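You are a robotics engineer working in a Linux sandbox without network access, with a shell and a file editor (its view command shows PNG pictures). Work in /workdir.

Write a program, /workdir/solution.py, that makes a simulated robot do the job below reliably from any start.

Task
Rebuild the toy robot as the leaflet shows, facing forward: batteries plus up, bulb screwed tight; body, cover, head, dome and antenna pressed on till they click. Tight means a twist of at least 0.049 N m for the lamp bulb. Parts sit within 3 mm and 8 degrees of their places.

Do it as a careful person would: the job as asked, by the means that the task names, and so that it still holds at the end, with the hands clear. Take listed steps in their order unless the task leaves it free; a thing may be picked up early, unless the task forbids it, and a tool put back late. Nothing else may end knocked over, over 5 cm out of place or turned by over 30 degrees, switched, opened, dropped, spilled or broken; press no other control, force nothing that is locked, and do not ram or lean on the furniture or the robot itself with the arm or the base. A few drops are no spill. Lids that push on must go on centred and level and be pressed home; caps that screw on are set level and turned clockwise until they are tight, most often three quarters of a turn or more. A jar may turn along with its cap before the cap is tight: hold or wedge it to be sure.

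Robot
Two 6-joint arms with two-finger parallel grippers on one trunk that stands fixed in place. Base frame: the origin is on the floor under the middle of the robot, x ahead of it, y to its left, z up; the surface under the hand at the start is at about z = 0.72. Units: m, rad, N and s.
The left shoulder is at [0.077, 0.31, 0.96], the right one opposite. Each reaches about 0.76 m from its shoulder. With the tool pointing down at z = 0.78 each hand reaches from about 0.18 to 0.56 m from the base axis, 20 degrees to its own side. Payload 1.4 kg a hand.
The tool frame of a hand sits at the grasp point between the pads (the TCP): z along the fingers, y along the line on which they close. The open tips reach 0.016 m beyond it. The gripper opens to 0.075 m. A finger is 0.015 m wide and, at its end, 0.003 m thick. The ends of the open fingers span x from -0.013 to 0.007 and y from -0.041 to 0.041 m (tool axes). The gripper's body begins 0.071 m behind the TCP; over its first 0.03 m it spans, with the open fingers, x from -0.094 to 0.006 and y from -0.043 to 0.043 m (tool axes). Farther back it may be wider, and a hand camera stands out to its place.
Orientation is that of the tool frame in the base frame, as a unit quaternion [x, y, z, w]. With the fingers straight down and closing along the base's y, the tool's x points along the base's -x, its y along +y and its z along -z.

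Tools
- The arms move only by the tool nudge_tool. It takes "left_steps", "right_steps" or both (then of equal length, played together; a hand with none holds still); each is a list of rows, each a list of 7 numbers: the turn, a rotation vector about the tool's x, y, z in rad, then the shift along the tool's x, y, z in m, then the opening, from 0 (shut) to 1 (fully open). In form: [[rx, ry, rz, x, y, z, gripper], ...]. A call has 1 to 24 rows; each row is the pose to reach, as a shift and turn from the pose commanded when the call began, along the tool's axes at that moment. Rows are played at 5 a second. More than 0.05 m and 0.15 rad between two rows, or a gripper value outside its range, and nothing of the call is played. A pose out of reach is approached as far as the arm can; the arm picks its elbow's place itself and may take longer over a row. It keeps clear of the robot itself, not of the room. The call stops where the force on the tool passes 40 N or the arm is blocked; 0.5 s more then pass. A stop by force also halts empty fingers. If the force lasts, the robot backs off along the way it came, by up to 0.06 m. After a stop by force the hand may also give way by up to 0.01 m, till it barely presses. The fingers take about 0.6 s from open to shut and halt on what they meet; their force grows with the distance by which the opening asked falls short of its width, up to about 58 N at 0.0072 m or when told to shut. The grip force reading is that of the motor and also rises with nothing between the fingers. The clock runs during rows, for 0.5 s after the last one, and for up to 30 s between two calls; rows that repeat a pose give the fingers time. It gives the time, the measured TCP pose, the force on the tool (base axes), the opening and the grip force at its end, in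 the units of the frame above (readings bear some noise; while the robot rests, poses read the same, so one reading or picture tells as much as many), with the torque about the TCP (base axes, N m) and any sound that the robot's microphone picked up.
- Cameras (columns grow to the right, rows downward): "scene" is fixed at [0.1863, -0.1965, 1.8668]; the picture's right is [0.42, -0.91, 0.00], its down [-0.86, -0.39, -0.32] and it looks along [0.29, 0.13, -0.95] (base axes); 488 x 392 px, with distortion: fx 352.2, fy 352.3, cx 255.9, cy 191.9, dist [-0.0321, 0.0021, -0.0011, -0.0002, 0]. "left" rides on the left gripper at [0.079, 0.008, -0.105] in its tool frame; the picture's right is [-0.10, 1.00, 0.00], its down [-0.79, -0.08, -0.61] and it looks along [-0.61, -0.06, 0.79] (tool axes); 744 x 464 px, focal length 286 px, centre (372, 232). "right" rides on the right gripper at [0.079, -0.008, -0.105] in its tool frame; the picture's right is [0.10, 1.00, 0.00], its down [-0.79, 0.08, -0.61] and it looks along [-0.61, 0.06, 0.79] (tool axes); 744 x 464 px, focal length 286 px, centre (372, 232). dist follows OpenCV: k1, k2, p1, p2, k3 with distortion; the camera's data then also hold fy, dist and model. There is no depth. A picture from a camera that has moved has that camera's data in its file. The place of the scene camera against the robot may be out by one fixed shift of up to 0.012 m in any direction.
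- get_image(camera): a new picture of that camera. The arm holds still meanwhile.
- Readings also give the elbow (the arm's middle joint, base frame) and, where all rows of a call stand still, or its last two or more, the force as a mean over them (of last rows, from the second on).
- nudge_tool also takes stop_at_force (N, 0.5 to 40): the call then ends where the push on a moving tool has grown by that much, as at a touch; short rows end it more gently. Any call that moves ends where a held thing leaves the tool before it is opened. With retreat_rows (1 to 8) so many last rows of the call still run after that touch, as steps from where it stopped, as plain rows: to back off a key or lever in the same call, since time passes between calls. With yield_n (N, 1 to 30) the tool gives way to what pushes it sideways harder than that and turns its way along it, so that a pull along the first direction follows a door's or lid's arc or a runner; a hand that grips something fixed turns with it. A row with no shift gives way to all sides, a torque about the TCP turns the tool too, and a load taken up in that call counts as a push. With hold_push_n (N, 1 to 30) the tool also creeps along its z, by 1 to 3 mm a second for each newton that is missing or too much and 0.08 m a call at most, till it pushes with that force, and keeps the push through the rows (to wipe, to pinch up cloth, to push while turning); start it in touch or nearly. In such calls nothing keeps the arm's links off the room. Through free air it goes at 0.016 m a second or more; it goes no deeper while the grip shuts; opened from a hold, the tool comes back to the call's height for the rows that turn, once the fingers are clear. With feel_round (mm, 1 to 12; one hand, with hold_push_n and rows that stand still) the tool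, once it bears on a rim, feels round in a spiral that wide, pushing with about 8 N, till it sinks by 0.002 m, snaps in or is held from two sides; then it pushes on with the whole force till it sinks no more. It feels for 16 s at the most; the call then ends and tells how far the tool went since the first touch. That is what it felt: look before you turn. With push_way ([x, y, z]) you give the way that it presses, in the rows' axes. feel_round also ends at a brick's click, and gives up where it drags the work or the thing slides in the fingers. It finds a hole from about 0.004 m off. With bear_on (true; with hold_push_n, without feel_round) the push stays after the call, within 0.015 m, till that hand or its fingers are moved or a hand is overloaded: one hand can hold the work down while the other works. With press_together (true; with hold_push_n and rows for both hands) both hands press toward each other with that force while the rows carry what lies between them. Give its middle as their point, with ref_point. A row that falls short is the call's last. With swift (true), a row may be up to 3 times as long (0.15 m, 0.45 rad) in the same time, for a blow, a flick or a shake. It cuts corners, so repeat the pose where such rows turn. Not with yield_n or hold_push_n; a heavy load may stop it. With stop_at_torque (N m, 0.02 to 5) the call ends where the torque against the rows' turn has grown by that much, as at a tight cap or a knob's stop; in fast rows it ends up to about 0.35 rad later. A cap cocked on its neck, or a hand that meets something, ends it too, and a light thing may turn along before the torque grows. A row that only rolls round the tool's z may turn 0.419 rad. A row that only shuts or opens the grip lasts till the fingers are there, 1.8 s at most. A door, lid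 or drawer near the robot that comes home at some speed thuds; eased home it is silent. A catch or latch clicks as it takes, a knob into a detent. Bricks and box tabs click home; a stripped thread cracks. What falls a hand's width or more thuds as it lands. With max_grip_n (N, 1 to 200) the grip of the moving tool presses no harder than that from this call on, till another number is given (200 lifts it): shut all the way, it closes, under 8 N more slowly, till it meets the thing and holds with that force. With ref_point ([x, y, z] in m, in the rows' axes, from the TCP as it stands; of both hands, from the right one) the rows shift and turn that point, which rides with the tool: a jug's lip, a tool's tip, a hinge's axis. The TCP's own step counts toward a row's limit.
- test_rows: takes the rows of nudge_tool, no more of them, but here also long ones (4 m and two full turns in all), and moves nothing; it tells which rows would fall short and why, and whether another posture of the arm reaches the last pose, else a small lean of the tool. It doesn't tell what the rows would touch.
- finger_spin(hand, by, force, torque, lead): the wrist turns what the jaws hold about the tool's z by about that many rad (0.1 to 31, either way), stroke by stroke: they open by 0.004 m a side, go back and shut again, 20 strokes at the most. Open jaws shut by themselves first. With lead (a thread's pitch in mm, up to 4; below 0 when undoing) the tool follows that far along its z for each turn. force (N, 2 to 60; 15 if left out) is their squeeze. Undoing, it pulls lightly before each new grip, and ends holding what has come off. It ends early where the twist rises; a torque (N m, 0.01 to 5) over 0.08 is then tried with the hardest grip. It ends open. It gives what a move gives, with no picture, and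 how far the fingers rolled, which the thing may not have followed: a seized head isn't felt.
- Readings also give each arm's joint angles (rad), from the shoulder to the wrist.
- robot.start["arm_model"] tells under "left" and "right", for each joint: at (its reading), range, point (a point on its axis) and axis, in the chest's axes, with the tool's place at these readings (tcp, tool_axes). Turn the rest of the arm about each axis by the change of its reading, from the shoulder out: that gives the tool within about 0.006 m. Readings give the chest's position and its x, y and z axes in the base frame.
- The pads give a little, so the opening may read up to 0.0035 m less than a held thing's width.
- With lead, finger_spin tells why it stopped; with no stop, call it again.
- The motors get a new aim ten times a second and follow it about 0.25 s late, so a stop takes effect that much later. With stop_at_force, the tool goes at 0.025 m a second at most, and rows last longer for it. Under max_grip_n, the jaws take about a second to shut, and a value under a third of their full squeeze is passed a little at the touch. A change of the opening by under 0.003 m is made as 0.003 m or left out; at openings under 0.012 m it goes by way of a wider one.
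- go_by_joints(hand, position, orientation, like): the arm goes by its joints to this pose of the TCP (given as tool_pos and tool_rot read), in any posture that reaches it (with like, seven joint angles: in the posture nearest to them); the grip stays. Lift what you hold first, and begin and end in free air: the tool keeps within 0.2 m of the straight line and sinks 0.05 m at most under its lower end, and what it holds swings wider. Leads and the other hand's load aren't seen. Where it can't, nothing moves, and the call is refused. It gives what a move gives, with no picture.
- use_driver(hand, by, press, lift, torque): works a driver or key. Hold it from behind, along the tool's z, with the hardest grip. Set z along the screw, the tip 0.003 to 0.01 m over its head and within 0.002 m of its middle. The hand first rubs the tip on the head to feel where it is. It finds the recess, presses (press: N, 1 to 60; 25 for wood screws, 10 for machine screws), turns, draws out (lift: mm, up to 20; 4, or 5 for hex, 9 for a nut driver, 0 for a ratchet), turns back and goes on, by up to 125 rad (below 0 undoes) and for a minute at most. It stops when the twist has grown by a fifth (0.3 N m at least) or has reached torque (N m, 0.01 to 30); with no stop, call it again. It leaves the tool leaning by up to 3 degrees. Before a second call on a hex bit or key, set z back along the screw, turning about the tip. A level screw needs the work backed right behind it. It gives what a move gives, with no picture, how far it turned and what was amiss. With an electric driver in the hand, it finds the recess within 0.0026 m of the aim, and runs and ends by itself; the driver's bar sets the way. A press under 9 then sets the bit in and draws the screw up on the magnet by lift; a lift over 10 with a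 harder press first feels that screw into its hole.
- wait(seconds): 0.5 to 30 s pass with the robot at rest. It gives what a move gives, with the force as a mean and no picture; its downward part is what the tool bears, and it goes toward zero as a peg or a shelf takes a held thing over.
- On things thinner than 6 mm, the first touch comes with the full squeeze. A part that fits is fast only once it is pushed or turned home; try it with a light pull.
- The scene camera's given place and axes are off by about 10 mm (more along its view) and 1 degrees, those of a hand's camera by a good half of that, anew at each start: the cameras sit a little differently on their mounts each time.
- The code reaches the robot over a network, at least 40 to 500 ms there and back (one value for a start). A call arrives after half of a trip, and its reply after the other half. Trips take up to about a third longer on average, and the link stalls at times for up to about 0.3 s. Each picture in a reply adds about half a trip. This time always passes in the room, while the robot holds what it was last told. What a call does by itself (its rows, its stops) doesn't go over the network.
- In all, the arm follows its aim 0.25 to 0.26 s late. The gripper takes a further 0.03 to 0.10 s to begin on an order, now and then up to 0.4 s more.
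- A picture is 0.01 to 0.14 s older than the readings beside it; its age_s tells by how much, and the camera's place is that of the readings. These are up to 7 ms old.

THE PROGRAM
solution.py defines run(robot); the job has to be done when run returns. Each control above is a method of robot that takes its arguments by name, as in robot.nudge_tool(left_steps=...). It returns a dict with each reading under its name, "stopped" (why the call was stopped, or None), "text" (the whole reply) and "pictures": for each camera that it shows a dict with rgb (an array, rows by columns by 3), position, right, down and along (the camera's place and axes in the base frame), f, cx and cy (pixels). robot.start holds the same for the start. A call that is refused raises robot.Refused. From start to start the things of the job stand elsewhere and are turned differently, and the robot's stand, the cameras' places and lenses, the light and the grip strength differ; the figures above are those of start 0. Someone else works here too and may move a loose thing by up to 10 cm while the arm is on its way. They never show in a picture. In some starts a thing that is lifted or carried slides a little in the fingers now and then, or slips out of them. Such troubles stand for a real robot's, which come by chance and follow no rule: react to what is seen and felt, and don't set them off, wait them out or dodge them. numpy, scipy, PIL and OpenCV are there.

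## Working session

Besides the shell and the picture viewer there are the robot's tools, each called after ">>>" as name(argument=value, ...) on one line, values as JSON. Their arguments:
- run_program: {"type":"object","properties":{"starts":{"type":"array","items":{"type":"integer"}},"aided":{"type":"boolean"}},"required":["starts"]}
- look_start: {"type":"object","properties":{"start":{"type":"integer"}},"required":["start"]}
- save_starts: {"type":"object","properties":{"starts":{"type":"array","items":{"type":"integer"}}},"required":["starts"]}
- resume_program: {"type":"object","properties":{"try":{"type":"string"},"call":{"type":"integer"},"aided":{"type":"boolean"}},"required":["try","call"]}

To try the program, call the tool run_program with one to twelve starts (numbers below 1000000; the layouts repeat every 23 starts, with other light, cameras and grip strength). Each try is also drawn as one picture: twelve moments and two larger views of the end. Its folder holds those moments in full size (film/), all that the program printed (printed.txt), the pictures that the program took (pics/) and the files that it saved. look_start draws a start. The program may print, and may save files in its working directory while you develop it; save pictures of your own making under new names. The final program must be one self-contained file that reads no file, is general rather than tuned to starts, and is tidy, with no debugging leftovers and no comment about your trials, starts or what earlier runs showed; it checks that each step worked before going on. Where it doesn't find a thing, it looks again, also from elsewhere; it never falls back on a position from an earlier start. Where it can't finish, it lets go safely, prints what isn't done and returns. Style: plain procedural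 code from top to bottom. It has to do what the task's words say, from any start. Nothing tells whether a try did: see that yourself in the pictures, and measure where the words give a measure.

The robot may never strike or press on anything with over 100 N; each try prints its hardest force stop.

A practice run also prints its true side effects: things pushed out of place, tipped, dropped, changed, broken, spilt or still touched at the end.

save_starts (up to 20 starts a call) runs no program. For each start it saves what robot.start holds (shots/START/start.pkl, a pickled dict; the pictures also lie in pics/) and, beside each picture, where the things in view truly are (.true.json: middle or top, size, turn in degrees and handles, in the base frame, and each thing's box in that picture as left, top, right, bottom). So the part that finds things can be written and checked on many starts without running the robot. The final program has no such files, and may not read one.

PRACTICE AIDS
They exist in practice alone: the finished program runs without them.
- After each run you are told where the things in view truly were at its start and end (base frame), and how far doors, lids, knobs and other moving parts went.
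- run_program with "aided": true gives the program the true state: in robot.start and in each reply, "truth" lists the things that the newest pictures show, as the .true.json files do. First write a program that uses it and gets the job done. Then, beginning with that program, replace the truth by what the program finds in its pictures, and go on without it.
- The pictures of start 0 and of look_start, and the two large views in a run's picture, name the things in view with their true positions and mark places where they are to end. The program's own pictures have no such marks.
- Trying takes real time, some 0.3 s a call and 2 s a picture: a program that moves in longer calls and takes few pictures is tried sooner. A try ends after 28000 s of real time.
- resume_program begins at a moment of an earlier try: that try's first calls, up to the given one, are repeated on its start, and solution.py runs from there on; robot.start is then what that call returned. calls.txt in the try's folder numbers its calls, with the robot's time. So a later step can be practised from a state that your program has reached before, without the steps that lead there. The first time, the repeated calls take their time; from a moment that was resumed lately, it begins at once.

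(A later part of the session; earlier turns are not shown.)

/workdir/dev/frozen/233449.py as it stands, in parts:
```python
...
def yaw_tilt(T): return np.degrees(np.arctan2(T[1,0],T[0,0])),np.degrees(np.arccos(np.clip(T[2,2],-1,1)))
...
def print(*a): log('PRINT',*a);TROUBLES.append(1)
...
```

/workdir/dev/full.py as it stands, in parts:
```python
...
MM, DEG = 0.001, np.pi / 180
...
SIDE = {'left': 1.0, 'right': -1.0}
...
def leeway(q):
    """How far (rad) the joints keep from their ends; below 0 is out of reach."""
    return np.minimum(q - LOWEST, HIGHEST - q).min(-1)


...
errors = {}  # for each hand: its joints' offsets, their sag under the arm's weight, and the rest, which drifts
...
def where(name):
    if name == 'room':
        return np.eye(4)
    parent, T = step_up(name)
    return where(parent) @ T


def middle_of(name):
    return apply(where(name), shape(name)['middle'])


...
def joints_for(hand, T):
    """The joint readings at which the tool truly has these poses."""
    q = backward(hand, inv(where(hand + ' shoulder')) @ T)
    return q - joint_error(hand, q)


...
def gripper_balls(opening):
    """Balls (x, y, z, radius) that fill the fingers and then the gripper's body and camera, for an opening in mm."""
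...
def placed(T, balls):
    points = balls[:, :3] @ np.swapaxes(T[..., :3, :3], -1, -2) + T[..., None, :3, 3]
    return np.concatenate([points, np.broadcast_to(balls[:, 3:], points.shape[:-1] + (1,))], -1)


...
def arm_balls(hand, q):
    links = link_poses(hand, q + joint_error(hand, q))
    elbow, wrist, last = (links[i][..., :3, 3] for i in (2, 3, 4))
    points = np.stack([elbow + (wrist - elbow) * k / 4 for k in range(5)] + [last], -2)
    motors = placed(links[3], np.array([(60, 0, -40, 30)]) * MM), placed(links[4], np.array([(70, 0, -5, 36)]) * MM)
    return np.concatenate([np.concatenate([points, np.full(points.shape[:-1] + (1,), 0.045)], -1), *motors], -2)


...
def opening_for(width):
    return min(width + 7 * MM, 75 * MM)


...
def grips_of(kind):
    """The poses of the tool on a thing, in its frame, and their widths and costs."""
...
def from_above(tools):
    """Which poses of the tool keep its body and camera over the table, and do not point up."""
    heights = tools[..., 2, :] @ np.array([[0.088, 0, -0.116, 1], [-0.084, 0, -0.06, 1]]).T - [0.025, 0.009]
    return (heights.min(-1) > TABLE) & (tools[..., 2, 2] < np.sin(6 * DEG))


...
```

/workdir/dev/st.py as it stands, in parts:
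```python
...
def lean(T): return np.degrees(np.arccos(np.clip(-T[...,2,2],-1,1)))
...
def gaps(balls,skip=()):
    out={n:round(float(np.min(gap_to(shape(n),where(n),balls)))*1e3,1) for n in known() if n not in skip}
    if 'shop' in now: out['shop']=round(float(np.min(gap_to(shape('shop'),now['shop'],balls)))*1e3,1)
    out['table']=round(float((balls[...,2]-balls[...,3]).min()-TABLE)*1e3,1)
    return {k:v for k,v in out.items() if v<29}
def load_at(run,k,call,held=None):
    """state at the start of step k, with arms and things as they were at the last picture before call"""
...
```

```bash
cd /workdir; cat src/a_geometry.py | sed -n 60,175p; cat src/e_room.py
```

```text
def apply(T, points):
    return points @ T[:3, :3].T + T[:3, 3]


def skew(v):
    return np.array([[0, -v[2], v[1]], [v[2], 0, -v[0]], [-v[1], v[0], 0]])


def twist(d):
    return pose(cv2.Rodrigues(np.array(d[:3], float))[0], d[3:])


def untwist(T):
    R = T[:3, :3]
    sine = np.array([R[2, 1] - R[1, 2], R[0, 2] - R[2, 0], R[1, 0] - R[0, 1]]) / 2
    return np.r_[sine if np.trace(R) > 2.9999 else cv2.Rodrigues(R.copy())[0][:, 0], T[:3, 3]]


def angle_of(T):
    return np.arccos(np.clip((T[..., 0, 0] + T[..., 1, 1] + T[..., 2, 2] - 1) / 2, -1, 1))


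def adjoint(T):
    A = np.zeros((6, 6))
    A[:3, :3] = A[3:, 3:] = T[:3, :3]
    A[3:, :3] = skew(T[:3, 3]) @ T[:3, :3]
    return A


def spread(degrees, millimetres):
    """The covariance of a twist."""
    return np.diag(np.r_[np.ones(3) * degrees * DEG, np.ones(3) * millimetres * MM] ** 2)


def spread_about(T, point, degrees, millimetres):
    """The same for a body at T that turns about one of its points, with the figures given along the room's axes."""
    A = adjoint(pose(T[:3, :3].T, point))
    return A @ spread(degrees, millimetres) @ A.T


# ---------------------------------------------------------------- The arms' joints

LINKS = [((0, 0, 0), 2, 1, 0), ((0.02, 0, 0), 1, 1, 0), ((0, 0, 0.264), 1, 1, -90), ((0.245, 0, 0.06), 1, 1, -90),
         ((0, 0, -0.074), 0, -1, 0), ((0, 0, 0), 2, -1, 0)]  # offset, axis, sense, degrees at a reading of nought
DOWN = np.diag([-1.0, 1, -1, 1])
WRIST_TO_TOOL = np.array([0.044, 0, 0.1663])
TIPS, TIPS_END = np.array([(-1, 0, 12), (-0.6, 0, 15)]) * MM
LOWEST = np.array([-1.32, -1.536, 0.5, -1.536, -1.536, -2.059])
HIGHEST = np.array([1.32, 2.059, 3.054, 1.536, 1.536, 2.059])


def shoulder(hand):
    return np.array([0.06, 0.3 * SIDE[hand], 0.96])


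def link_poses(hand, q):
    """The poses of the six links and of the tool, for joint angles of shape (..., 6)."""
    frames = [shift(shoulder(hand))]
    for i, (offset, axis, sense, nought) in enumerate(LINKS):
        frames.append(frames[-1] @ shift(offset) @ turn(axis, sense * q[..., i] + nought * DEG))
    return frames[1:] + [frames[-1] @ DOWN @ shift(WRIST_TO_TOOL)]


def forward(hand, q):
    return link_poses(hand, q)[6]


def jacobian(hand, q):
    """The twist of the tool, in its own axes, for each joint's turn."""
    frames = link_poses(hand, q)
    back = inv(frames[6])
    return np.array([sense * adjoint(back @ F)[:, axis] for F, (_, axis, sense, _) in zip(frames, LINKS)]).T


def backward(hand, T):
    """The joint angles for tool poses. The farther one is out of reach, the farther the elbow comes out beyond its range."""
    upper, fore, kink, wrist = 0.264, np.hypot(0.245, 0.06), np.arctan2(0.06, 0.245), 0.074
    x, y, z = np.moveaxis(T[..., :3, 3] - T[..., :3, :3] @ WRIST_TO_TOOL - shoulder(hand), -1, 0)
    swing = np.arctan2(y, x)
    R = turn(2, -swing) @ T
    pitch = np.arctan2(-R[..., 0, 2], -R[..., 2, 2])
    side = -np.arcsin(np.clip(R[..., 1, 2], -1, 1))
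    R = turn(0, side) @ turn(1, -pitch) @ R
    out, up = np.hypot(x, y) - 0.02 + wrist * np.sin(pitch), z + wrist * np.cos(pitch)
    cosine = (out ** 2 + up ** 2 - upper ** 2 - fore ** 2) / (2 * upper * fore)
    bend = np.arccos(np.clip(cosine, -1, 1))
    lean = np.arctan2(out, up) - np.arctan2(fore * np.sin(bend), upper + fore * np.cos(bend))
    elbow = bend + kink - 1.3 * np.maximum(cosine - 1, 0)
    return np.stack([swing, lean, elbow, pitch + np.pi - lean - bend - kink, side, np.arctan2(R[..., 0, 1], R[..., 1, 1])], -1)


def leeway(q):
    """How far (rad) the joints keep from their ends; below 0 is out of reach."""
    return np.minimum(q - LOWEST, HIGHEST - q).min(-1)


def own_weight(q, weights=((14, 1, (0, 0, 0.17)), (12, 2, (0.16, 0, 0.05)), (4, 4, (0, 0, 0)), (7, 5, (0, 0, -0.07)))):
    """About the torque (N m) on each joint from the arm's weight, or from given weights (N, link, place on it)."""
    frames, torque = link_poses('left', q), np.zeros(q.shape)
    for weight, link, middle in weights:
        point = (frames[link] @ np.r_[middle, 1])[..., :3]
        for i in range(1, min(link, 5) + 1):
            axis, arm = LINKS[i][2] * frames[i][..., :3, LINKS[i][1]], point - frames[i][..., :3, 3]
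            torque[..., i] += weight * (axis[..., 1] * arm[..., 0] - axis[..., 0] * arm[..., 1])
    return torque


def read_joints(hand, reply):
    """The joint angles of a reply, sharpened by its finer reading of the tool's position."""
    a, s = reply[hand + '_joint angles'], -SIDE[hand]
    q = np.array([s * a[0], a[1], a[3], a[4], s * (a[5] - np.pi / 2), s * a[6]])
    J = jacobian(hand, q)[3:]
    miss = apply(inv(forward(hand, q)), np.array(reply[hand + '_tool_pos']))
    return q + J.T @ np.linalg.solve(J @ J.T + 0.003 * np.eye(3), miss)


# ---------------------------------------------------------------- Keeping clear of things

AMPLE = 0.03
APART = 0.01  # more room between the two arms
PLATE = (0.16, 0.86)  # how far forward and up the plate goes on which the arms stand
CHANCE = np.random.default_rng(1)


@functools.cache
def gripper_balls(opening):
    """Balls (x, y, z, radius) that fill the fingers and then the gripper's body and camera, for an opening in mm."""
    balls = []
    for z, count in ((13.5, 4), (9.5, 5), (5, 5), (0, 5), (-6, 5), (-13, 5), (-22, 4), (-32, 4), (-44, 3), (-57, 4)):
        x, inner, outer = np.reshape([np.interp(-z, -FINGER[:, 0], column) for column in FINGER[:, 1:].T], (2, 3)).T
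        radius = (outer - inner) / 2
        ends = np.c_[x + radius * BOTH, inner + radius + opening / 2, [z, z], radius]
        balls += [ball * [1, s, 1, 1] for ball in np.linspace(*ends, count) for s in BOTH]
    balls += [(x, y, -77, 16) for x in (-80, -56, -32, -8) for y in (-34, -12, 12, 34)]
    balls += [(x, y, -60, 8) for x in (-84, -68) for y in np.linspace(-1, 1, 6) * max(30, opening / 2 + 13)]
    balls += [(-44, 0, z, 34) for z in (-110, -140, -170)] + [(0, 0, -105, 15), (25, 0, -108, 15), (52, 0, -112, 16), (88, 0, -116, 24)]
    return np.array(balls) * MM


def depth_of(kind, grips):
    """How far back from each grip the fingers are clear of the thing."""
    model = model_of(kind)
    x, _, z, _ = np.moveaxis(placed(inv(grips), np.pad(np.vstack([model['skin'][:150, :3], model['corners']]), ((0, 0), (0, 1)))), -1, 0)
    return np.where(x < 9 * MM, 15 * MM + np.minimum(x + 7 * MM, 0) - z, 0).max(-1)


def back_of(kind, grips):
    """From how far back the hand sets out for each grip."""
    return np.maximum(depth_of(kind, grips) + 0.012, 0.03)


def placed(T, balls):
    points = balls[:, :3] @ np.swapaxes(T[..., :3, :3], -1, -2) + T[..., None, :3, 3]
    return np.concatenate([points, np.broadcast_to(balls[:, 3:], points.shape[:-1] + (1,))], -1)


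def thing_balls(name):
    points = np.vstack([shape(name)['skin'][:60, :3], shape(name)['corners'][::len(shape(name)['corners']) // 24 + 1]])
    return np.c_[points, np.zeros(len(points))]


def hand_balls(hand):
    """The gripper and what it holds, in the tool's frame."""
    load = [placed(frames[name]['pose'], thing_balls(name)) for name in riding(hand)]
    return np.vstack([gripper_balls(round(arms[hand]['width'] / MM))] + load)


def arm_balls(hand, q):
    links = link_poses(hand, q + joint_error(hand, q))
    elbow, wrist, last = (links[i][..., :3, 3] for i in (2, 3, 4))
    points = np.stack([elbow + (wrist - elbow) * k / 4 for k in range(5)] + [last], -2)
    motors = placed(links[3], np.array([(60, 0, -40, 30)]) * MM), placed(links[4], np.array([(70, 0, -5, 36)]) * MM)
    return np.concatenate([np.concatenate([points, np.full(points.shape[:-1] + (1,), 0.045)], -1), *motors], -2)


def all_balls(hand, q):
    return np.concatenate([placed(tool_at(hand, q), hand_balls(hand)), arm_balls(hand, q)], -2)


def gap_to(model, T, balls):
    """The least distance from each set of balls to a model at T, up to an ample one."""
    flat, prisms = balls.reshape(-1, 4), model['prisms'].T[..., None]
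    points, gap = T[:3, :3].T @ flat[:, :3].T + inv(T)[:3, 3:], np.full(len(flat), AMPLE)
    low, high = model['corners'].min(0)[:, None], model['corners'].max(0)[:, None]
    near = np.flatnonzero(np.maximum(low - points, points - high).max(0) < flat[:, 3] + AMPLE)
    x, y, z = np.abs(points[:, None, near] - prisms[:3]) - prisms[3:6]
    side = np.sqrt(np.maximum(x, 0) ** 2 + np.maximum(y, 0) ** 2) + np.minimum(np.maximum(x, y), 0) - prisms[6]
    distance = np.sqrt(np.maximum(side, 0) ** 2 + np.maximum(z, 0) ** 2) + np.minimum(np.maximum(side, z), 0)
    gap[near] = np.minimum(AMPLE, distance.min(0) - flat[near, 3])
    return gap.reshape(balls.shape[:-1]).min(-1)


def gap_to_room(balls, leave_out=()):
    """The same to the table, the robot's plate and shoulders, and all that stands about."""
    x, y, z, radius = np.moveaxis(balls, -1, 0)
    plate = np.max([x - PLATE[0], z - PLATE[1], 0.71 * (x + z - sum(PLATE))], 0)
    shoulders = np.maximum(np.hypot(x - 0.06, np.abs(y) - 0.3) - 0.05, z - 1.05)
    gap = np.minimum((np.min([z - TABLE, plate, shoulders], 0) - radius).min(-1), AMPLE)
    low, high = np.array([((along - radius).min(), (along + radius).max()) for along in (x, y, z)]).T
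    for name in known() + ['shop'] * ('shop' in now):
        T = now['shop'] if name == 'shop' else where(name)
        middle = apply(T, shape(name)['middle'])
        if name not in leave_out and np.linalg.norm(middle - np.clip(middle, low, high)) < shape(name)['radius'] + AMPLE:
            gap = np.minimum(gap, gap_to(shape(name), T, balls))
    return gap


def gap_to_arm(hand, q, balls):
    """The same to an arm at these joint angles."""
    own = hand_balls(hand)
    own = np.vstack([placed(tool_at(hand, q), own[(own[:, 3] > 0.005) | (np.arange(len(own)) % 5 == 0)]), arm_balls(hand, q)])
    flat = balls.reshape(-1, 4)
    gap = np.full(len(flat), AMPLE)
    reach = flat[:, 3:] + 0.045 + APART + AMPLE
    near = np.flatnonzero(((flat[:, :3] > own[:, :3].min(0) - reach) & (flat[:, :3] < own[:, :3].max(0) + reach)).all(1))
    gap[near] = np.minimum(AMPLE, (cdist(flat[near, :3], own[:, :3]) - own[:, 3]).min(1) - flat[near, 3] - APART)
    return gap.reshape(balls.shape[:-1]).min(-1)


def gap_at(hand, q, other_arm=True):
    """How clear of everything the arm, with its jaws and load as they are, would be at these joint angles."""
    balls = all_balls(hand, q)
    gap = gap_to_room(balls, riding(hand) + riding(OTHER[hand]))
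    return np.minimum(gap, gap_to_arm(OTHER[hand], arms[OTHER[hand]]['q'], balls)) if other_arm else gap


def travel_of(a, b):
    """About how far (m) the gripper goes between two sets of joint angles."""
    return np.linalg.norm((a - b) * [0.45, 0.45, 0.35, 0.2, 0.17, 0.1], axis=-1)


def find_way(hand, goal, margin):
    """Closely spaced joint angles that lead clear of everything to the goal, and the gap at each; None if there is no way."""
    ends = np.array([arms[hand]['q'], goal])
    tools, end_gaps = tool_at(hand, ends), gap_at(hand, ends)
    if end_gaps[1] < -2 * MM:
        return None
    inward = unit((shoulder(hand) - tools[:, :3, 3]) * [1, 1, 0])
    asides = [shift(inward * back + [0, 0, up]) @ tools for up in (0.02, 0.05, 0.1, 0.17) for back in (0, 0.04, 0.12)]
    asides += [tools @ rise(-back) for back in (0.03, 0.07, 0.12)]
    raised = [ends + angle * np.array([0, -1, 0.6, 0, 0, 0]) for angle in (0.1, 0.25)]
    strays = ends[0] + CHANCE.random((50, 1)) * (ends[1] - ends[0]) + CHANCE.normal([0, -0.4, 0.1, 0, 0, 0], 0.3, (50, 6))
    nodes = np.vstack([joints_for(hand, np.vstack(asides)), *raised, strays, *arms[hand]['trail']])
    nodes = nodes[leeway(nodes) > 0.05]
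    nodes = np.vstack([ends, nodes[gap_at(hand, nodes) > min(0.008, end_gaps.min())]])
    cost, legs = travel_of(nodes[:, None], nodes) + 0.04, {}
    for _ in range(150):
        came_from, route = dijkstra(cost, indices=1, return_predecessors=True)[1], [0]
        while route[-1] > 1 or len(route) == 1:
            route.append(came_from[route[-1]])
        if route[-1] < 0:
            return None
        for a, b in zip(route, route[1:]):
            if (a, b) not in legs:
                q = np.linspace(nodes[a], nodes[b], int(travel_of(nodes[a], nodes[b]) / 0.008) + 2)[1:]
                legs[a, b] = q, gap_at(hand, q)
                needed = np.minimum(margin, (end_gaps - 2 * MM + 8 * margin * travel_of(q[:, None], ends)).min(1))
                if (legs[a, b][1] < needed).any():
                    cost[a, b] = cost[b, a] = np.inf
                    break
        else:
            return [np.concatenate(part) for part in zip(*[legs[leg] for leg in zip(route, route[1:])])]
    return None
```

```bash
cd /workdir; export OMP_NUM_THREADS=1 OPENBLAS_NUM_THREADS=1; sed -n 40,100p src/b_shapes.py; python dev/see.py 026_start89 194:body:110 199:body:150 212:body:110 230:body:110
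```

```text
def mark(axis, side, at, size, colour):
    """Paint, or the mouth of a hole, on a face: a rectangle (two sizes) or a disc (a radius)."""
    a = np.arange(20) * np.pi / 10
    flat = np.array([(-1, -1), (1, -1), (1, 1), (-1, 1)]) * size / 2 if np.ndim(size) else size * np.c_[np.cos(a), np.sin(a)]
    return dict(ring=(np.insert(flat, axis, 0, 1) + at) * MM, normal=np.eye(3)[axis] * side, colour=colour)


def part_pieces():
    """The pieces of each kind of thing. The origin is under its middle, and its front is toward -y."""
    base = [block((-39.7, 39.7), (-49.5, 49.5), (6.2, 30.2), 'teal', 3.3)]
    leg = [block((-13, 13), (-15, 15), (0, 50), 'grey')]
    body = [block((-39, 39), (-18, 26.2), (0, 70), 'red'), block((-39, 39), (-26.4, -18), (0, 22.4), 'red'),
            mark(1, 1, (0, 26.2, 42), (30, 20), 'any') | dict(faint=True), mark(1, -1, (0, -26.9, 10.8), (72.3, 8.5), 'yellow')]
    cover = [block((-38.9, 38.9), (-26.2, 26.2), (0, 20), 'teal'), block((-6, 6), (-6, 6), (20, 30), 'steel', bevel=(1.4, 2.4))]
    cover += [mark(1, -1, (x, -26.8, 8.5), 3.7, 'yellow') for x in (-14.1, 0, 14.1)]
    head = [block((-25.1, 25.1), (-22, 22), (0, 40), 'grey'), rod(16.2, 40, 43, 'red', hollow=True), mark(2, 1, (0, 0, 43), 12.6, 'grey'),
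            mark(2, 1, (0, 0, 40), (8.6, 8.6), 'any'), mark(2, -1, (0, 0, 0), (12.5, 12.5), 'any'), mark(1, -1, (0, -22, 11.1), (24.6, 7.9), 'any')]
    panel = [block((-24.8, 24.8), (-2, 2), (0, 60.5), 'cream', bevel=(1.2, -1.6)), mark(1, -1, (0, -2, 17.9), (36.1, 6.1), 'any')]
    for s in BOTH:
        base += [block((s * 39.8, s * 59.7), (-57.8, 57.8), (0, 26.9), 'dark', 7), block((s * 16, s * 24), (-4, 4), (30.2, 94), 'steel', bevel=(1.3, 2.1)),
                 mark(1, -1, (s * 24, -50.5, 17.8), 6.3, 'yellow')] + [mark(0, s, (s * 60, y, 13.6), 9, 'steel') for y in (-40, -13.3, 13.3, 40)]
        leg += [mark(2, s, (0, 0, 25 + s * 25), (8.5, 8.5), 'any')]
        for z in (17, 25, 33):
            leg += [mark(1, s, (0, s * 15, z), (26, 2.7), 'stripe')] + [mark(0, s, (s * 13, y, z), (7, 2.7), 'stripe') for y in (-11.5, 11.5)]
        body += [block((s * 25.4, s * 39), (-26.4, -18), (22.4, 70), 'red'), block((s * 21.1, s * 25.4), (-26.4, -23.2), (22.4, 70), 'red'),
                 block((s * 30.1, s * 35.6), (-18.5, 18.5), (70, 75), 'grey', bevel=(1.2, 2)),
                 mark(2, 1, (s * 18, 5.3, 70), (15.3, 15.3), 'any'), mark(2, -1, (s * 20, 0, 0), (8.5, 8.5), 'any')]
        cover += [block((s * 38.9, s * 63), (-12, 12), (2.9, 20), 'teal'), mark(2, 1, (s * 51.1, 0, 20), (8.4, 8.4), 'any')]
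        head += [rod(6.6, s * 25.1, s * 28, 'red', at=(0, 0, 21.7), axis=0), mark(1, -1, (s * 9.3, -22, 26.5), 6.4, 'yellow')]
        panel += [mark(1, -1, (s * 9.1, -2, 34.3), 6.9, 'grey')] + [mark(1, -1, (s * x, -2, 8.85), 3.1, 'any') for x in (4.55, 13.65)]
    arm = [block((-9, 31), (-9, 9), (64, 76), 'grey', 3.4), rod(7.5, 19, 64, 'grey', at=(22.3, 0, 0)), block((17.2, 27), (-13, 13), (0, 17.5), 'red'),
           block((-4, 4), (-4, 4), (48, 64), 'grey', bevel=(1, -1.4))]
    arm += [rod(7.8, z, z + 2.7, 'stripe', at=(22.3, 0, 0), hollow=True) for z in (29.1, 36.3, 43.6)]
    ball = np.linspace(0.2, np.pi - 0.2, 9)
    foam = block((-100, 100), (-95, 95), (0, 16), 'grey')
    return dict(
        base=base, leg=leg, body=body, cover=cover, head=head, panel=panel, arm=arm,
        battery=[rod(7.1, 0, 34.4, 'green'), rod(7.1, 34.4, 47.8, 'steel'), rod(2.6, 47.8, 49, 'steel')],
        bulb=[rod(3.9, 0, 7.6, 'any'), lathe([(5.7, 7.6), (7.3, 12.1), (7.3, 23.8), (4, 29)], 'orange')],
        dome=[lathe([(19.8, 0), (19.8, 24.4), (15.8, 30)], 'glass', smooth=True), rod(6.8, 30, 39, 'red')]
        + [mark(2, -1, (0, 0, 0), radius, 'glass') for radius in (16.7, 19.7)],
        antenna=[rod(2.1, 0, 8, 'steel'), rod(5.8, 8, 19, 'steel'), rod(1.8, 19, 37, 'steel'), lathe(list(zip(6 * np.sin(ball), 42 - 6 * np.cos(ball))), 'red')],
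        tray=[foam] + [mark(2, 1, (x, -65, 16), (16, 16), 'any') for x in (-70, -20)],
        rack=[foam] + [block((x - 11, x + 11), (54, 76), (16, 85), 'grey') for x in (-75, 30)],
        shop=[block((40, 470), (174, 300), (0, 40), 'any'), block((40, 470), (195, 330), (40, 260), 'any'), block((315, 480), (-80, 100), (0, 55), 'any')])


# Cuts through a finger from its tip back: z, then x, inner y and outer y on the camera's side and on the far side.
FINGER = np.array([(15, 5.8, 0.1, 3, -7.1, 0.1, 3), (-9.5, 5, 1.75, 7.45, -29, 0.9, 5.45), (-51, 5.3, 4.3, 24.5, -58, 2.2, 18.5),
                   (-70, 6, 4.3, 25, -94, 2.2, 20)])


def finger_pieces(opening, count=3):
    cuts = [[(x, y, z) for x, inner, outer in np.reshape(sides, (2, 3)) for y in (inner, outer)] for z, *sides in FINGER]
    return [solid((np.array(a + b) + [0, opening / 2, 0]) * [1, s, 1], 'dark', smooth=True) for s in BOTH for a, b in zip(cuts[:count], cuts[1:])]


def points_along(a, b, step):
    n = max(1, round(np.linalg.norm(b - a) / step))
    return a + (b - a) * ((np.arange(n) + 0.5) / n)[:, None], np.linalg.norm(b - a) / n / step
```

View /workdir/tmp/m.png

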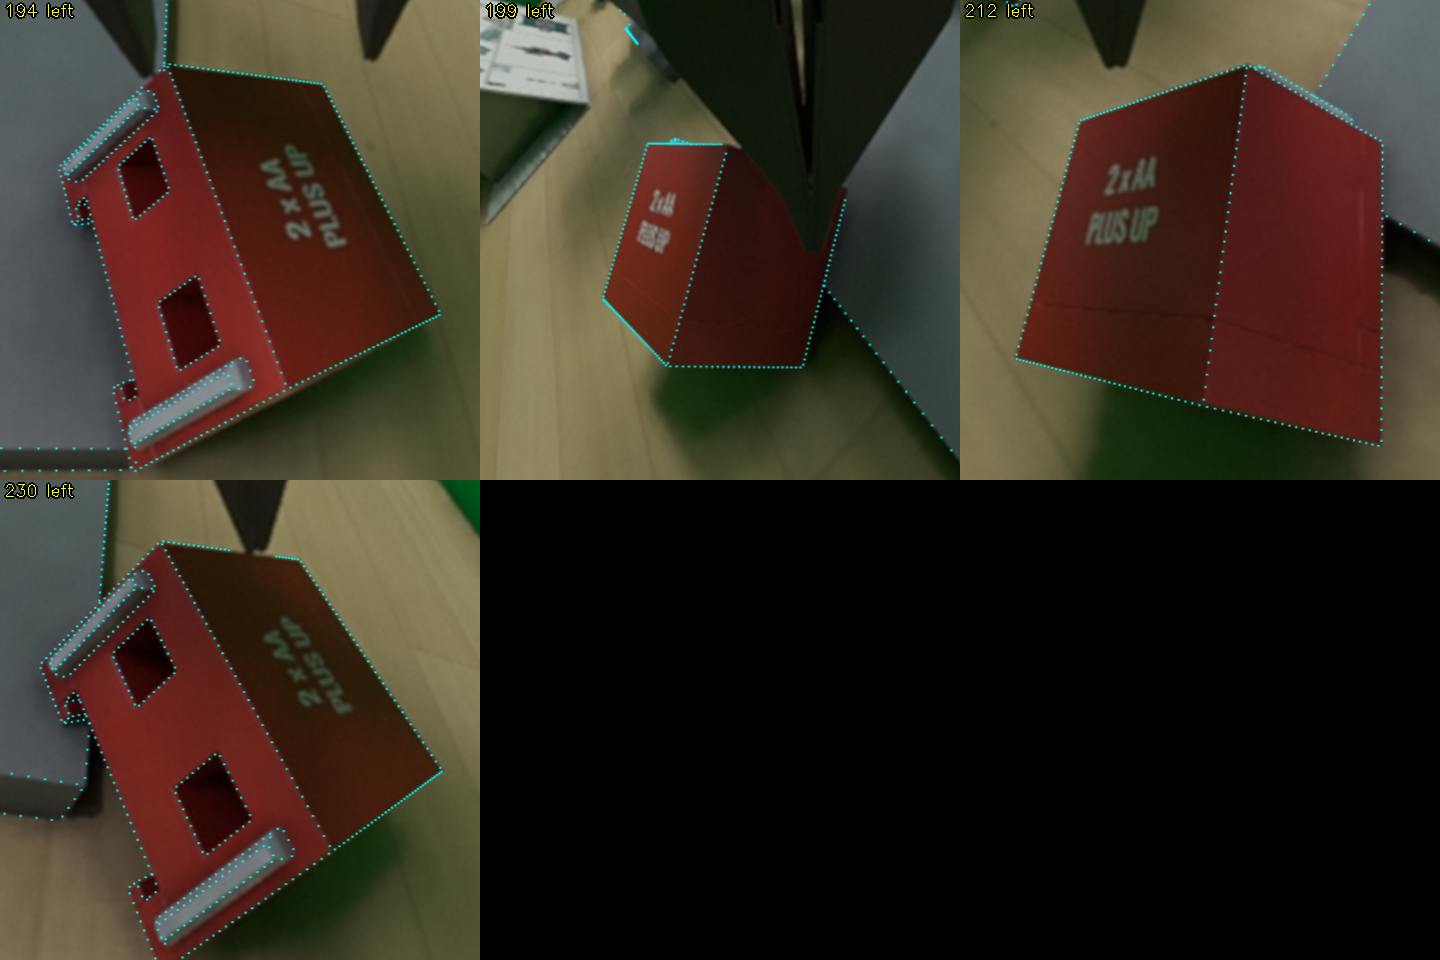

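```bash
cd /workdir; export OMP_NUM_THREADS=1 OPENBLAS_NUM_THREADS=1; cat > tmp/a.py <<'E'
exec(open('dev/st.py').read())
for call in (194,215):
  load_at('026_start89',3,call)
  n='body';grips,widths,extra=grips_of(n)
  print(np.round(middle_of(n),3),yaw_tilt(where(n)),np.round(np.degrees(errors['left offset']),1))
  for hand in SIDE:
    tools=where(n)@grips;ok=from_above(tools)
    q=joints_for(hand,tools);lw=leeway(q)
    idx=[i for i in np.argsort(-lw) if ok[i]][:60]
    k=0
    for i in idx:
        b=np.concatenate([placed(tools[i],gripper_balls(round(opening_for(widths[i])/MM))),arm_balls(hand,q[i])])
        g=gaps(b,[n])
        if min(g.values(),default=9)>-4 and k<6:
            k+=1;print(hand,'w%.0f'%(widths[i]*1e3),'lean %.0f'%lean(tools[i]),np.round(grips[i][:3,3]*1e3),'lw %.3f'%lw[i],np.round(q[i],2),g)
E
python tmp/a.py
```

```text
[0.66 0.09 0.76] (np.float64(-66.93965184609827), np.float64(75.32702062768502)) [0.7 0.4 0.1 1.8 0.2 1.3]
[0.68 0.05 0.76] (np.float64(-60.895400166200275), np.float64(89.75450294946782)) [0.7 0.4 0.1 1.8 0.2 1.3]
```

```bash
cd /workdir; export OMP_NUM_THREADS=1 OPENBLAS_NUM_THREADS=1; sed -i 's/\[:60\]/[:600]/' tmp/a.py; python tmp/a.py; python - <<'E'
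exec(open('dev/st.py').read())
g,w,e=grips_of('body')
for ww in np.unique(w):
    for ee in np.unique(e[w==ww]):
        s=(w==ww)&(e==ee);print(ww,ee,s.sum(),sorted(set(np.round(np.degrees(np.arctan2(g[s][:,0,2],-g[s][:,1,2]))).astype(int).tolist())) if ww>.06 else '')
E
```

```text
[0.66 0.09 0.76] (np.float64(-66.93965184609827), np.float64(75.32702062768502)) [0.7 0.4 0.1 1.8 0.2 1.3]
left w70 lean 62 [-9. 19. 35.] lw -0.308 [-0.14  1.58  0.19  0.62  0.95  0.49] {'tray': -3.6, 'table': 12.6}
left w70 lean 55 [-8. 12. 35.] lw -0.516 [-0.16  1.56 -0.02  0.8   0.86  0.6 ] {'tray': 8.1, 'table': 24.3}
left w70 lean 55 [-8. 20. 35.] lw -0.541 [-0.16  1.54 -0.04  0.82  0.86  0.6 ] {'tray': 15.8}
left w70 lean 55 [-2. 16. 35.] lw -0.557 [-0.17  1.55 -0.06  0.8   0.86  0.59] {'tray': 11.8, 'table': 28.0}
left w70 lean 55 [11. 20. 35.] lw -0.629 [-0.19  1.55 -0.13  0.79  0.85  0.57] {'tray': 13.8}
left w70 lean 48 [-8. 13. 35.] lw -0.759 [-0.19  1.53 -0.26  0.96  0.77  0.68] {'tray': 27.5, 'table': 28.1}
right w70 lean 46 [-14.  24.  35.] lw -3.092 [ 0.37  1.61 -2.59  1.61 -0.77  1.53] {'table': 27.9}
right w70 lean 39 [-15.  24.  35.] lw -3.128 [ 0.39  1.58 -2.63  1.61 -0.64  1.56] {}
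right w70 lean 32 [-19.  18.  35.] lw -3.146 [ 0.42  1.57 -2.65  1.61 -0.52  1.59] {}
right w70 lean 60 [ 2.  8. 35.] lw -3.150 [ 0.39  1.58 -2.65  1.64 -1.03 -1.6 ] {'tray': 28.5, 'table': 8.0}
right w70 lean 53 [ 2.  9. 35.] lw -3.162 [ 0.41  1.56 -2.66  1.62 -0.91 -1.56] {'tray': 27.7, 'table': 23.9}
right w70 lean 67 [-11.  20.  35.] lw -3.166 [ 0.38  1.59 -2.67  1.66 -1.16 -1.63] {'table': 1.9}
[0.68 0.05 0.76] (np.float64(-60.895400166200275), np.float64(89.75450294946782)) [0.7 0.4 0.1 1.8 0.2 1.3]
left w70 lean 52 [-9. 19. 35.] lw -0.308 [-0.28  1.55  0.19  0.59  0.61  0.54] {'tray': 18.5}
left w70 lean 52 [-2. 16. 35.] lw -0.344 [-0.28  1.56  0.16  0.58  0.6   0.53] {'tray': 14.2}
left w70 lean 52 [10. 19. 35.] lw -0.433 [-0.3   1.56  0.07  0.57  0.59  0.52] {'tray': 13.4}
left w70 lean 44 [-8. 12. 35.] lw -0.510 [-0.3   1.53 -0.01  0.73  0.52  0.59] {'tray': 23.1}
left w70 lean 44 [-8. 20. 35.] lw -0.530 [-0.3   1.51 -0.03  0.74  0.52  0.59] {}
left w70 lean 44 [-2. 16. 35.] lw -0.562 [-0.3   1.52 -0.06  0.73  0.52  0.58] {}
right w70 lean 7 [-2.  9. 35.] lw -2.433 [ 0.47  1.5  -1.93  1.41  0.1   1.56] {'tray': 17.2}
right w70 lean 14 [-2.  9. 35.] lw -2.434 [ 0.5   1.5  -1.93  1.41  0.23  1.6 ] {'tray': 17.7}
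right w70 lean 1 [19. 18. 35.] lw -2.435 [ 0.53  1.51 -1.93  1.41 -0.03 -1.52] {}
right w70 lean 16 [ 1. 10. 35.] lw -2.435 [ 0.49  1.5  -1.93  1.41 -0.29 -1.55] {'tray': 17.6}
right w70 lean 8 [20. 18. 35.] lw -2.435 [ 0.49  1.5  -1.94  1.42 -0.16 -1.55] {}
right w70 lean 8 [-0. 17. 35.] lw -2.440 [ 0.52  1.49 -1.94  1.42 -0.16 -1.52] {'tray': 23.8}
0.0526 0.0 276 
0.0526 0.2 312 
0.07 0.5 24 [-165, -158, -150, -142, -53, -45, -38, -30, -22, -15, -8, 0, 7, 15, 23, 30, 38, 45, 53, 142, 150, 158, 165]
0.07 0.7 32 [-173, -165, -158, -150, -142, -60, -53, -45, -38, -30, -22, -15, -8, 0, 7, 15, 23, 30, 38, 45, 53, 60, 142, 150, 158, 165, 172]
0.07 0.8 52 [-173, -165, -158, -150, -67, -60, -53, -45, -38, -30, -22, -15, -8, 0, 7, 15, 23, 30, 38, 45, 53, 60, 68, 150, 158, 165, 172, 180]
0.07 1.0 76 [-173, -165, -158, -150, -135, -75, -67, -60, -53, -45, -38, -30, -22, -15, -8, 0, 7, 15, 23, 30, 38, 45, 53, 60, 68, 75, 135, 150, 158, 165, 172, 180]
```

```bash
cd /workdir; grep -E "STEP|way_out|shove|PRINT|plan:|push_along|turn_toy|let_go:|put_back:" runs/026_start90/log.txt | sed -n '/STEP 8/,$p' | cut -c1-190 | head -90
```

```text
[433 879s] ======== STEP 8 ('arm', 'cover', (51.1, 0, -44), 0)
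[436 885s] plan: arm 1 cost 2.8 right w40 lean 31>30 last True to [ 0.28 -0.08  0.83] pad [11. -3. 82.]
[448 913s] plan: arm 1 cost 3.7 right w41 lean 29>28 last True to [ 0.28 -0.08  0.83] pad [11. -7. 79.]
[454 929s] PRINT Trouble: the arm sits another way in the jaws.
[454 929s] plan: arm 1 cost 0.5 right w41 lean 28>36 last True to [ 0.28 -0.08  0.83] pad [11.  0. 85.]
[481 990s]  let_go: est [271, -83, 868] y-136 t2 true [277, -83, 874] y-138 t3
[483 990s] ======== STEP 9 ('arm', 'cover', (-51.1, 0, -44), 180)
[483 990s] turn_toy -30
[506 1048s] turn_toy: est [315, -38, 767] y-166 t0 true [323, -38, 767] y-167 t0
[615 1242s] PRINT Trouble: no arm is to be seen.
[674 1358s] plan: arm 2 cost 0.7 left w18 lean 29>30 last True to [ 0.38 -0.    0.83] pad [19.  0. 71.]
[689 1394s] PRINT Trouble: the arm cannot be made out in the jaws.
[699 1422s]  let_go: est [262, -206, 781] y-117 t2 true [266, -204, 805] y-118 t1
[700 1422s] put_back: est [267, -201, 783] y-116 t2 true [268, -204, 779] y-118 t2
[700 1422s] turn_toy 22
[716 1456s] turn_toy: est [330, 3, 767] y-165 t0 true [337, 2, 767] y-166 t0
[719 1462s] plan: arm 2 cost 1.5 left w18 lean 28>30 last True to [0.38 0.02 0.83] pad [19.  0. 71.]
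[731 1492s] plan: arm 2 cost 1.2 left w17 lean 29>27 last True to [0.38 0.02 0.83] pad [17.  0. 67.]
[754 1540s]  let_go: est [389, 19, 866] y15 t1 true [396, 18, 874] y14 t3
[756 1540s] ======== STEP 10 ('head', 'cover', (0, 0, 20), 0)
[756 1540s] turn_toy 75
[774 1579s] turn_toy: est [332, 1, 767] y-90 t0 true [339, 1, 767] y-91 t0
[777 1585s] plan: head cost 3.4 right w44 lean 37>38 last False to [0.33 0.21 0.72] pad [-2.  0. 23.]
[787 1608s] plan: head cost 2.9 right w44 lean 38>37 last False to [0.33 0.21 0.72] pad [-4. -0. 22.]
[797 1640s]  let_go: est [329, 213, 743] y68 t1 true [336, 214, 767] y67 t1
[804 1654s] plan: head cost 0.0 left w44 lean 7>8 last True to [0.33 0.   0.89] pad [-1.  0. 24.]
[814 1675s] plan: head cost 0.0 left w44 lean 7>7 last True to [0.33 0.   0.89] pad [-4.  0. 24.]
[847 1746s]  let_go: est [332, 0, 911] y-90 t2 true [340, 1, 920] y-91 t1
[849 1746s] ======== STEP 11 ('bulb', 'head', (0, 0, 32), 0)
[853 1754s] plan: bulb cost 7.8 right w15 lean 1>0 last False to [ 0.32 -0.32  0.73] pad [  0. -12.  19.]
[863 1786s] plan: bulb cost 6.6 right w14 lean 2>2 last False to [ 0.32 -0.32  0.73] pad [ -0. -12.  21.]
[870 1812s]  let_go: est [318, -330, 726] y180 t90 true [320, -329, 749] y-5 t92
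[874 1817s] plan: bulb cost 3.8 right w15 lean 6>82 last True to [0.33 0.   0.92] pad [-0. 12. 23.]
[884 1838s] plan: bulb cost 2.3 right w14 lean 7>84 last True to [0.33 0.   0.92] pad [-0. 13. 23.]
[921 1912s]  let_go: est [333, 1, 941] y-90 t1 true [341, 1, 941] y-177 t2
[1021 2144s] ======== STEP 12 ('dome', 'head', (0, 0, 40), 0)
[1026 2158s] plan: dome cost 5.2 left w40 lean 17>15 last False to [0.32 0.2  0.74] pad [-0.  8. 11.]
[1029 2169s] PRINT Trouble: the left arm has no clear way.
[1033 2178s] plan: dome cost 5.0 right w40 lean 12>7 last False to [ 0.31 -0.35  0.74] pad [ 0. -9. 14.]
[1042 2200s] plan: dome cost 4.0 right w39 lean 11>7 last False to [ 0.31 -0.35  0.74] pad [ 0. -9. 14.]
[1042 2200s] PRINT Trouble: the right arm has no clear way.
[1043 2210s] plan: dome cost 4.0 right w39 lean 11>7 last False to [ 0.33 -0.31  0.74] pad [ 0. -9. 14.]
[1043 2210s] PRINT Trouble: the right arm has no clear way.
[1044 2218s] plan: dome cost 4.0 right w39 lean 12>7 last False to [ 0.4  -0.25  0.74] pad [ 0. -9. 14.]
[1044 2218s] PRINT Trouble: the right arm has no clear way.
[1044 2218s] plan: dome cost 4.0 right w39 lean 12>7 last False to [ 0.39 -0.25  0.74] pad [ 0. -9. 14.]
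[1044 2218s] PRINT Trouble: the right arm has no clear way.
[1044 2218s] plan: dome cost 4.0 right w39 lean 12>7 last False to [ 0.4  -0.29  0.74] pad [ 0. -9. 14.]
[1052 2251s]  let_go: est [399, -269, 741] y0 t90 true [399, -271, 760] y-6 t91
[1056 2255s] plan: dome cost 1.5 right w40 lean 38>52 last True to [0.33 0.   0.93] pad [-0.  8. 19.]
[1066 2276s] plan: dome cost 0.8 right w38 lean 37>51 last True to [0.33 0.   0.93] pad [ 0.  7. 21.]
[1093 2328s]  let_go: est [333, 1, 951] y-91 t1 true [340, 1, 951] y10 t1
[1113 2364s] ======== STEP 13 ('antenna', 'dome', (0, 0, 31), 0)
[1116 2372s] plan: antenna cost 12.2 right w48 lean 39>8 last False to [0.32 0.11 0.73] pad [ 1. 12. 24.]
[1127 2405s] plan: antenna cost 7.4 right w47 lean 39>8 last False to [0.32 0.11 0.73] pad [ 1. 14. 24.]
[1137 2443s]  let_go: est [329, 132, 725] y158 t90 true [336, 129, 748] y156 t90
[1144 2458s] plan: antenna cost 4.8 left w12 lean 45>45 last True to [ 0.33 -0.    0.96] pad [  0. -11.  20.]
[1153 2487s] plan: antenna cost 2.0 left w11 lean 45>42 last True to [ 0.33 -0.    0.96] pad [  0. -11.  24.]
[1183 2549s]  let_go: est [332, 1, 990] y-91 t1 true [340, 1, 989] y25 t2
[1231 2648s] PRINT The toy robot is built.
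```

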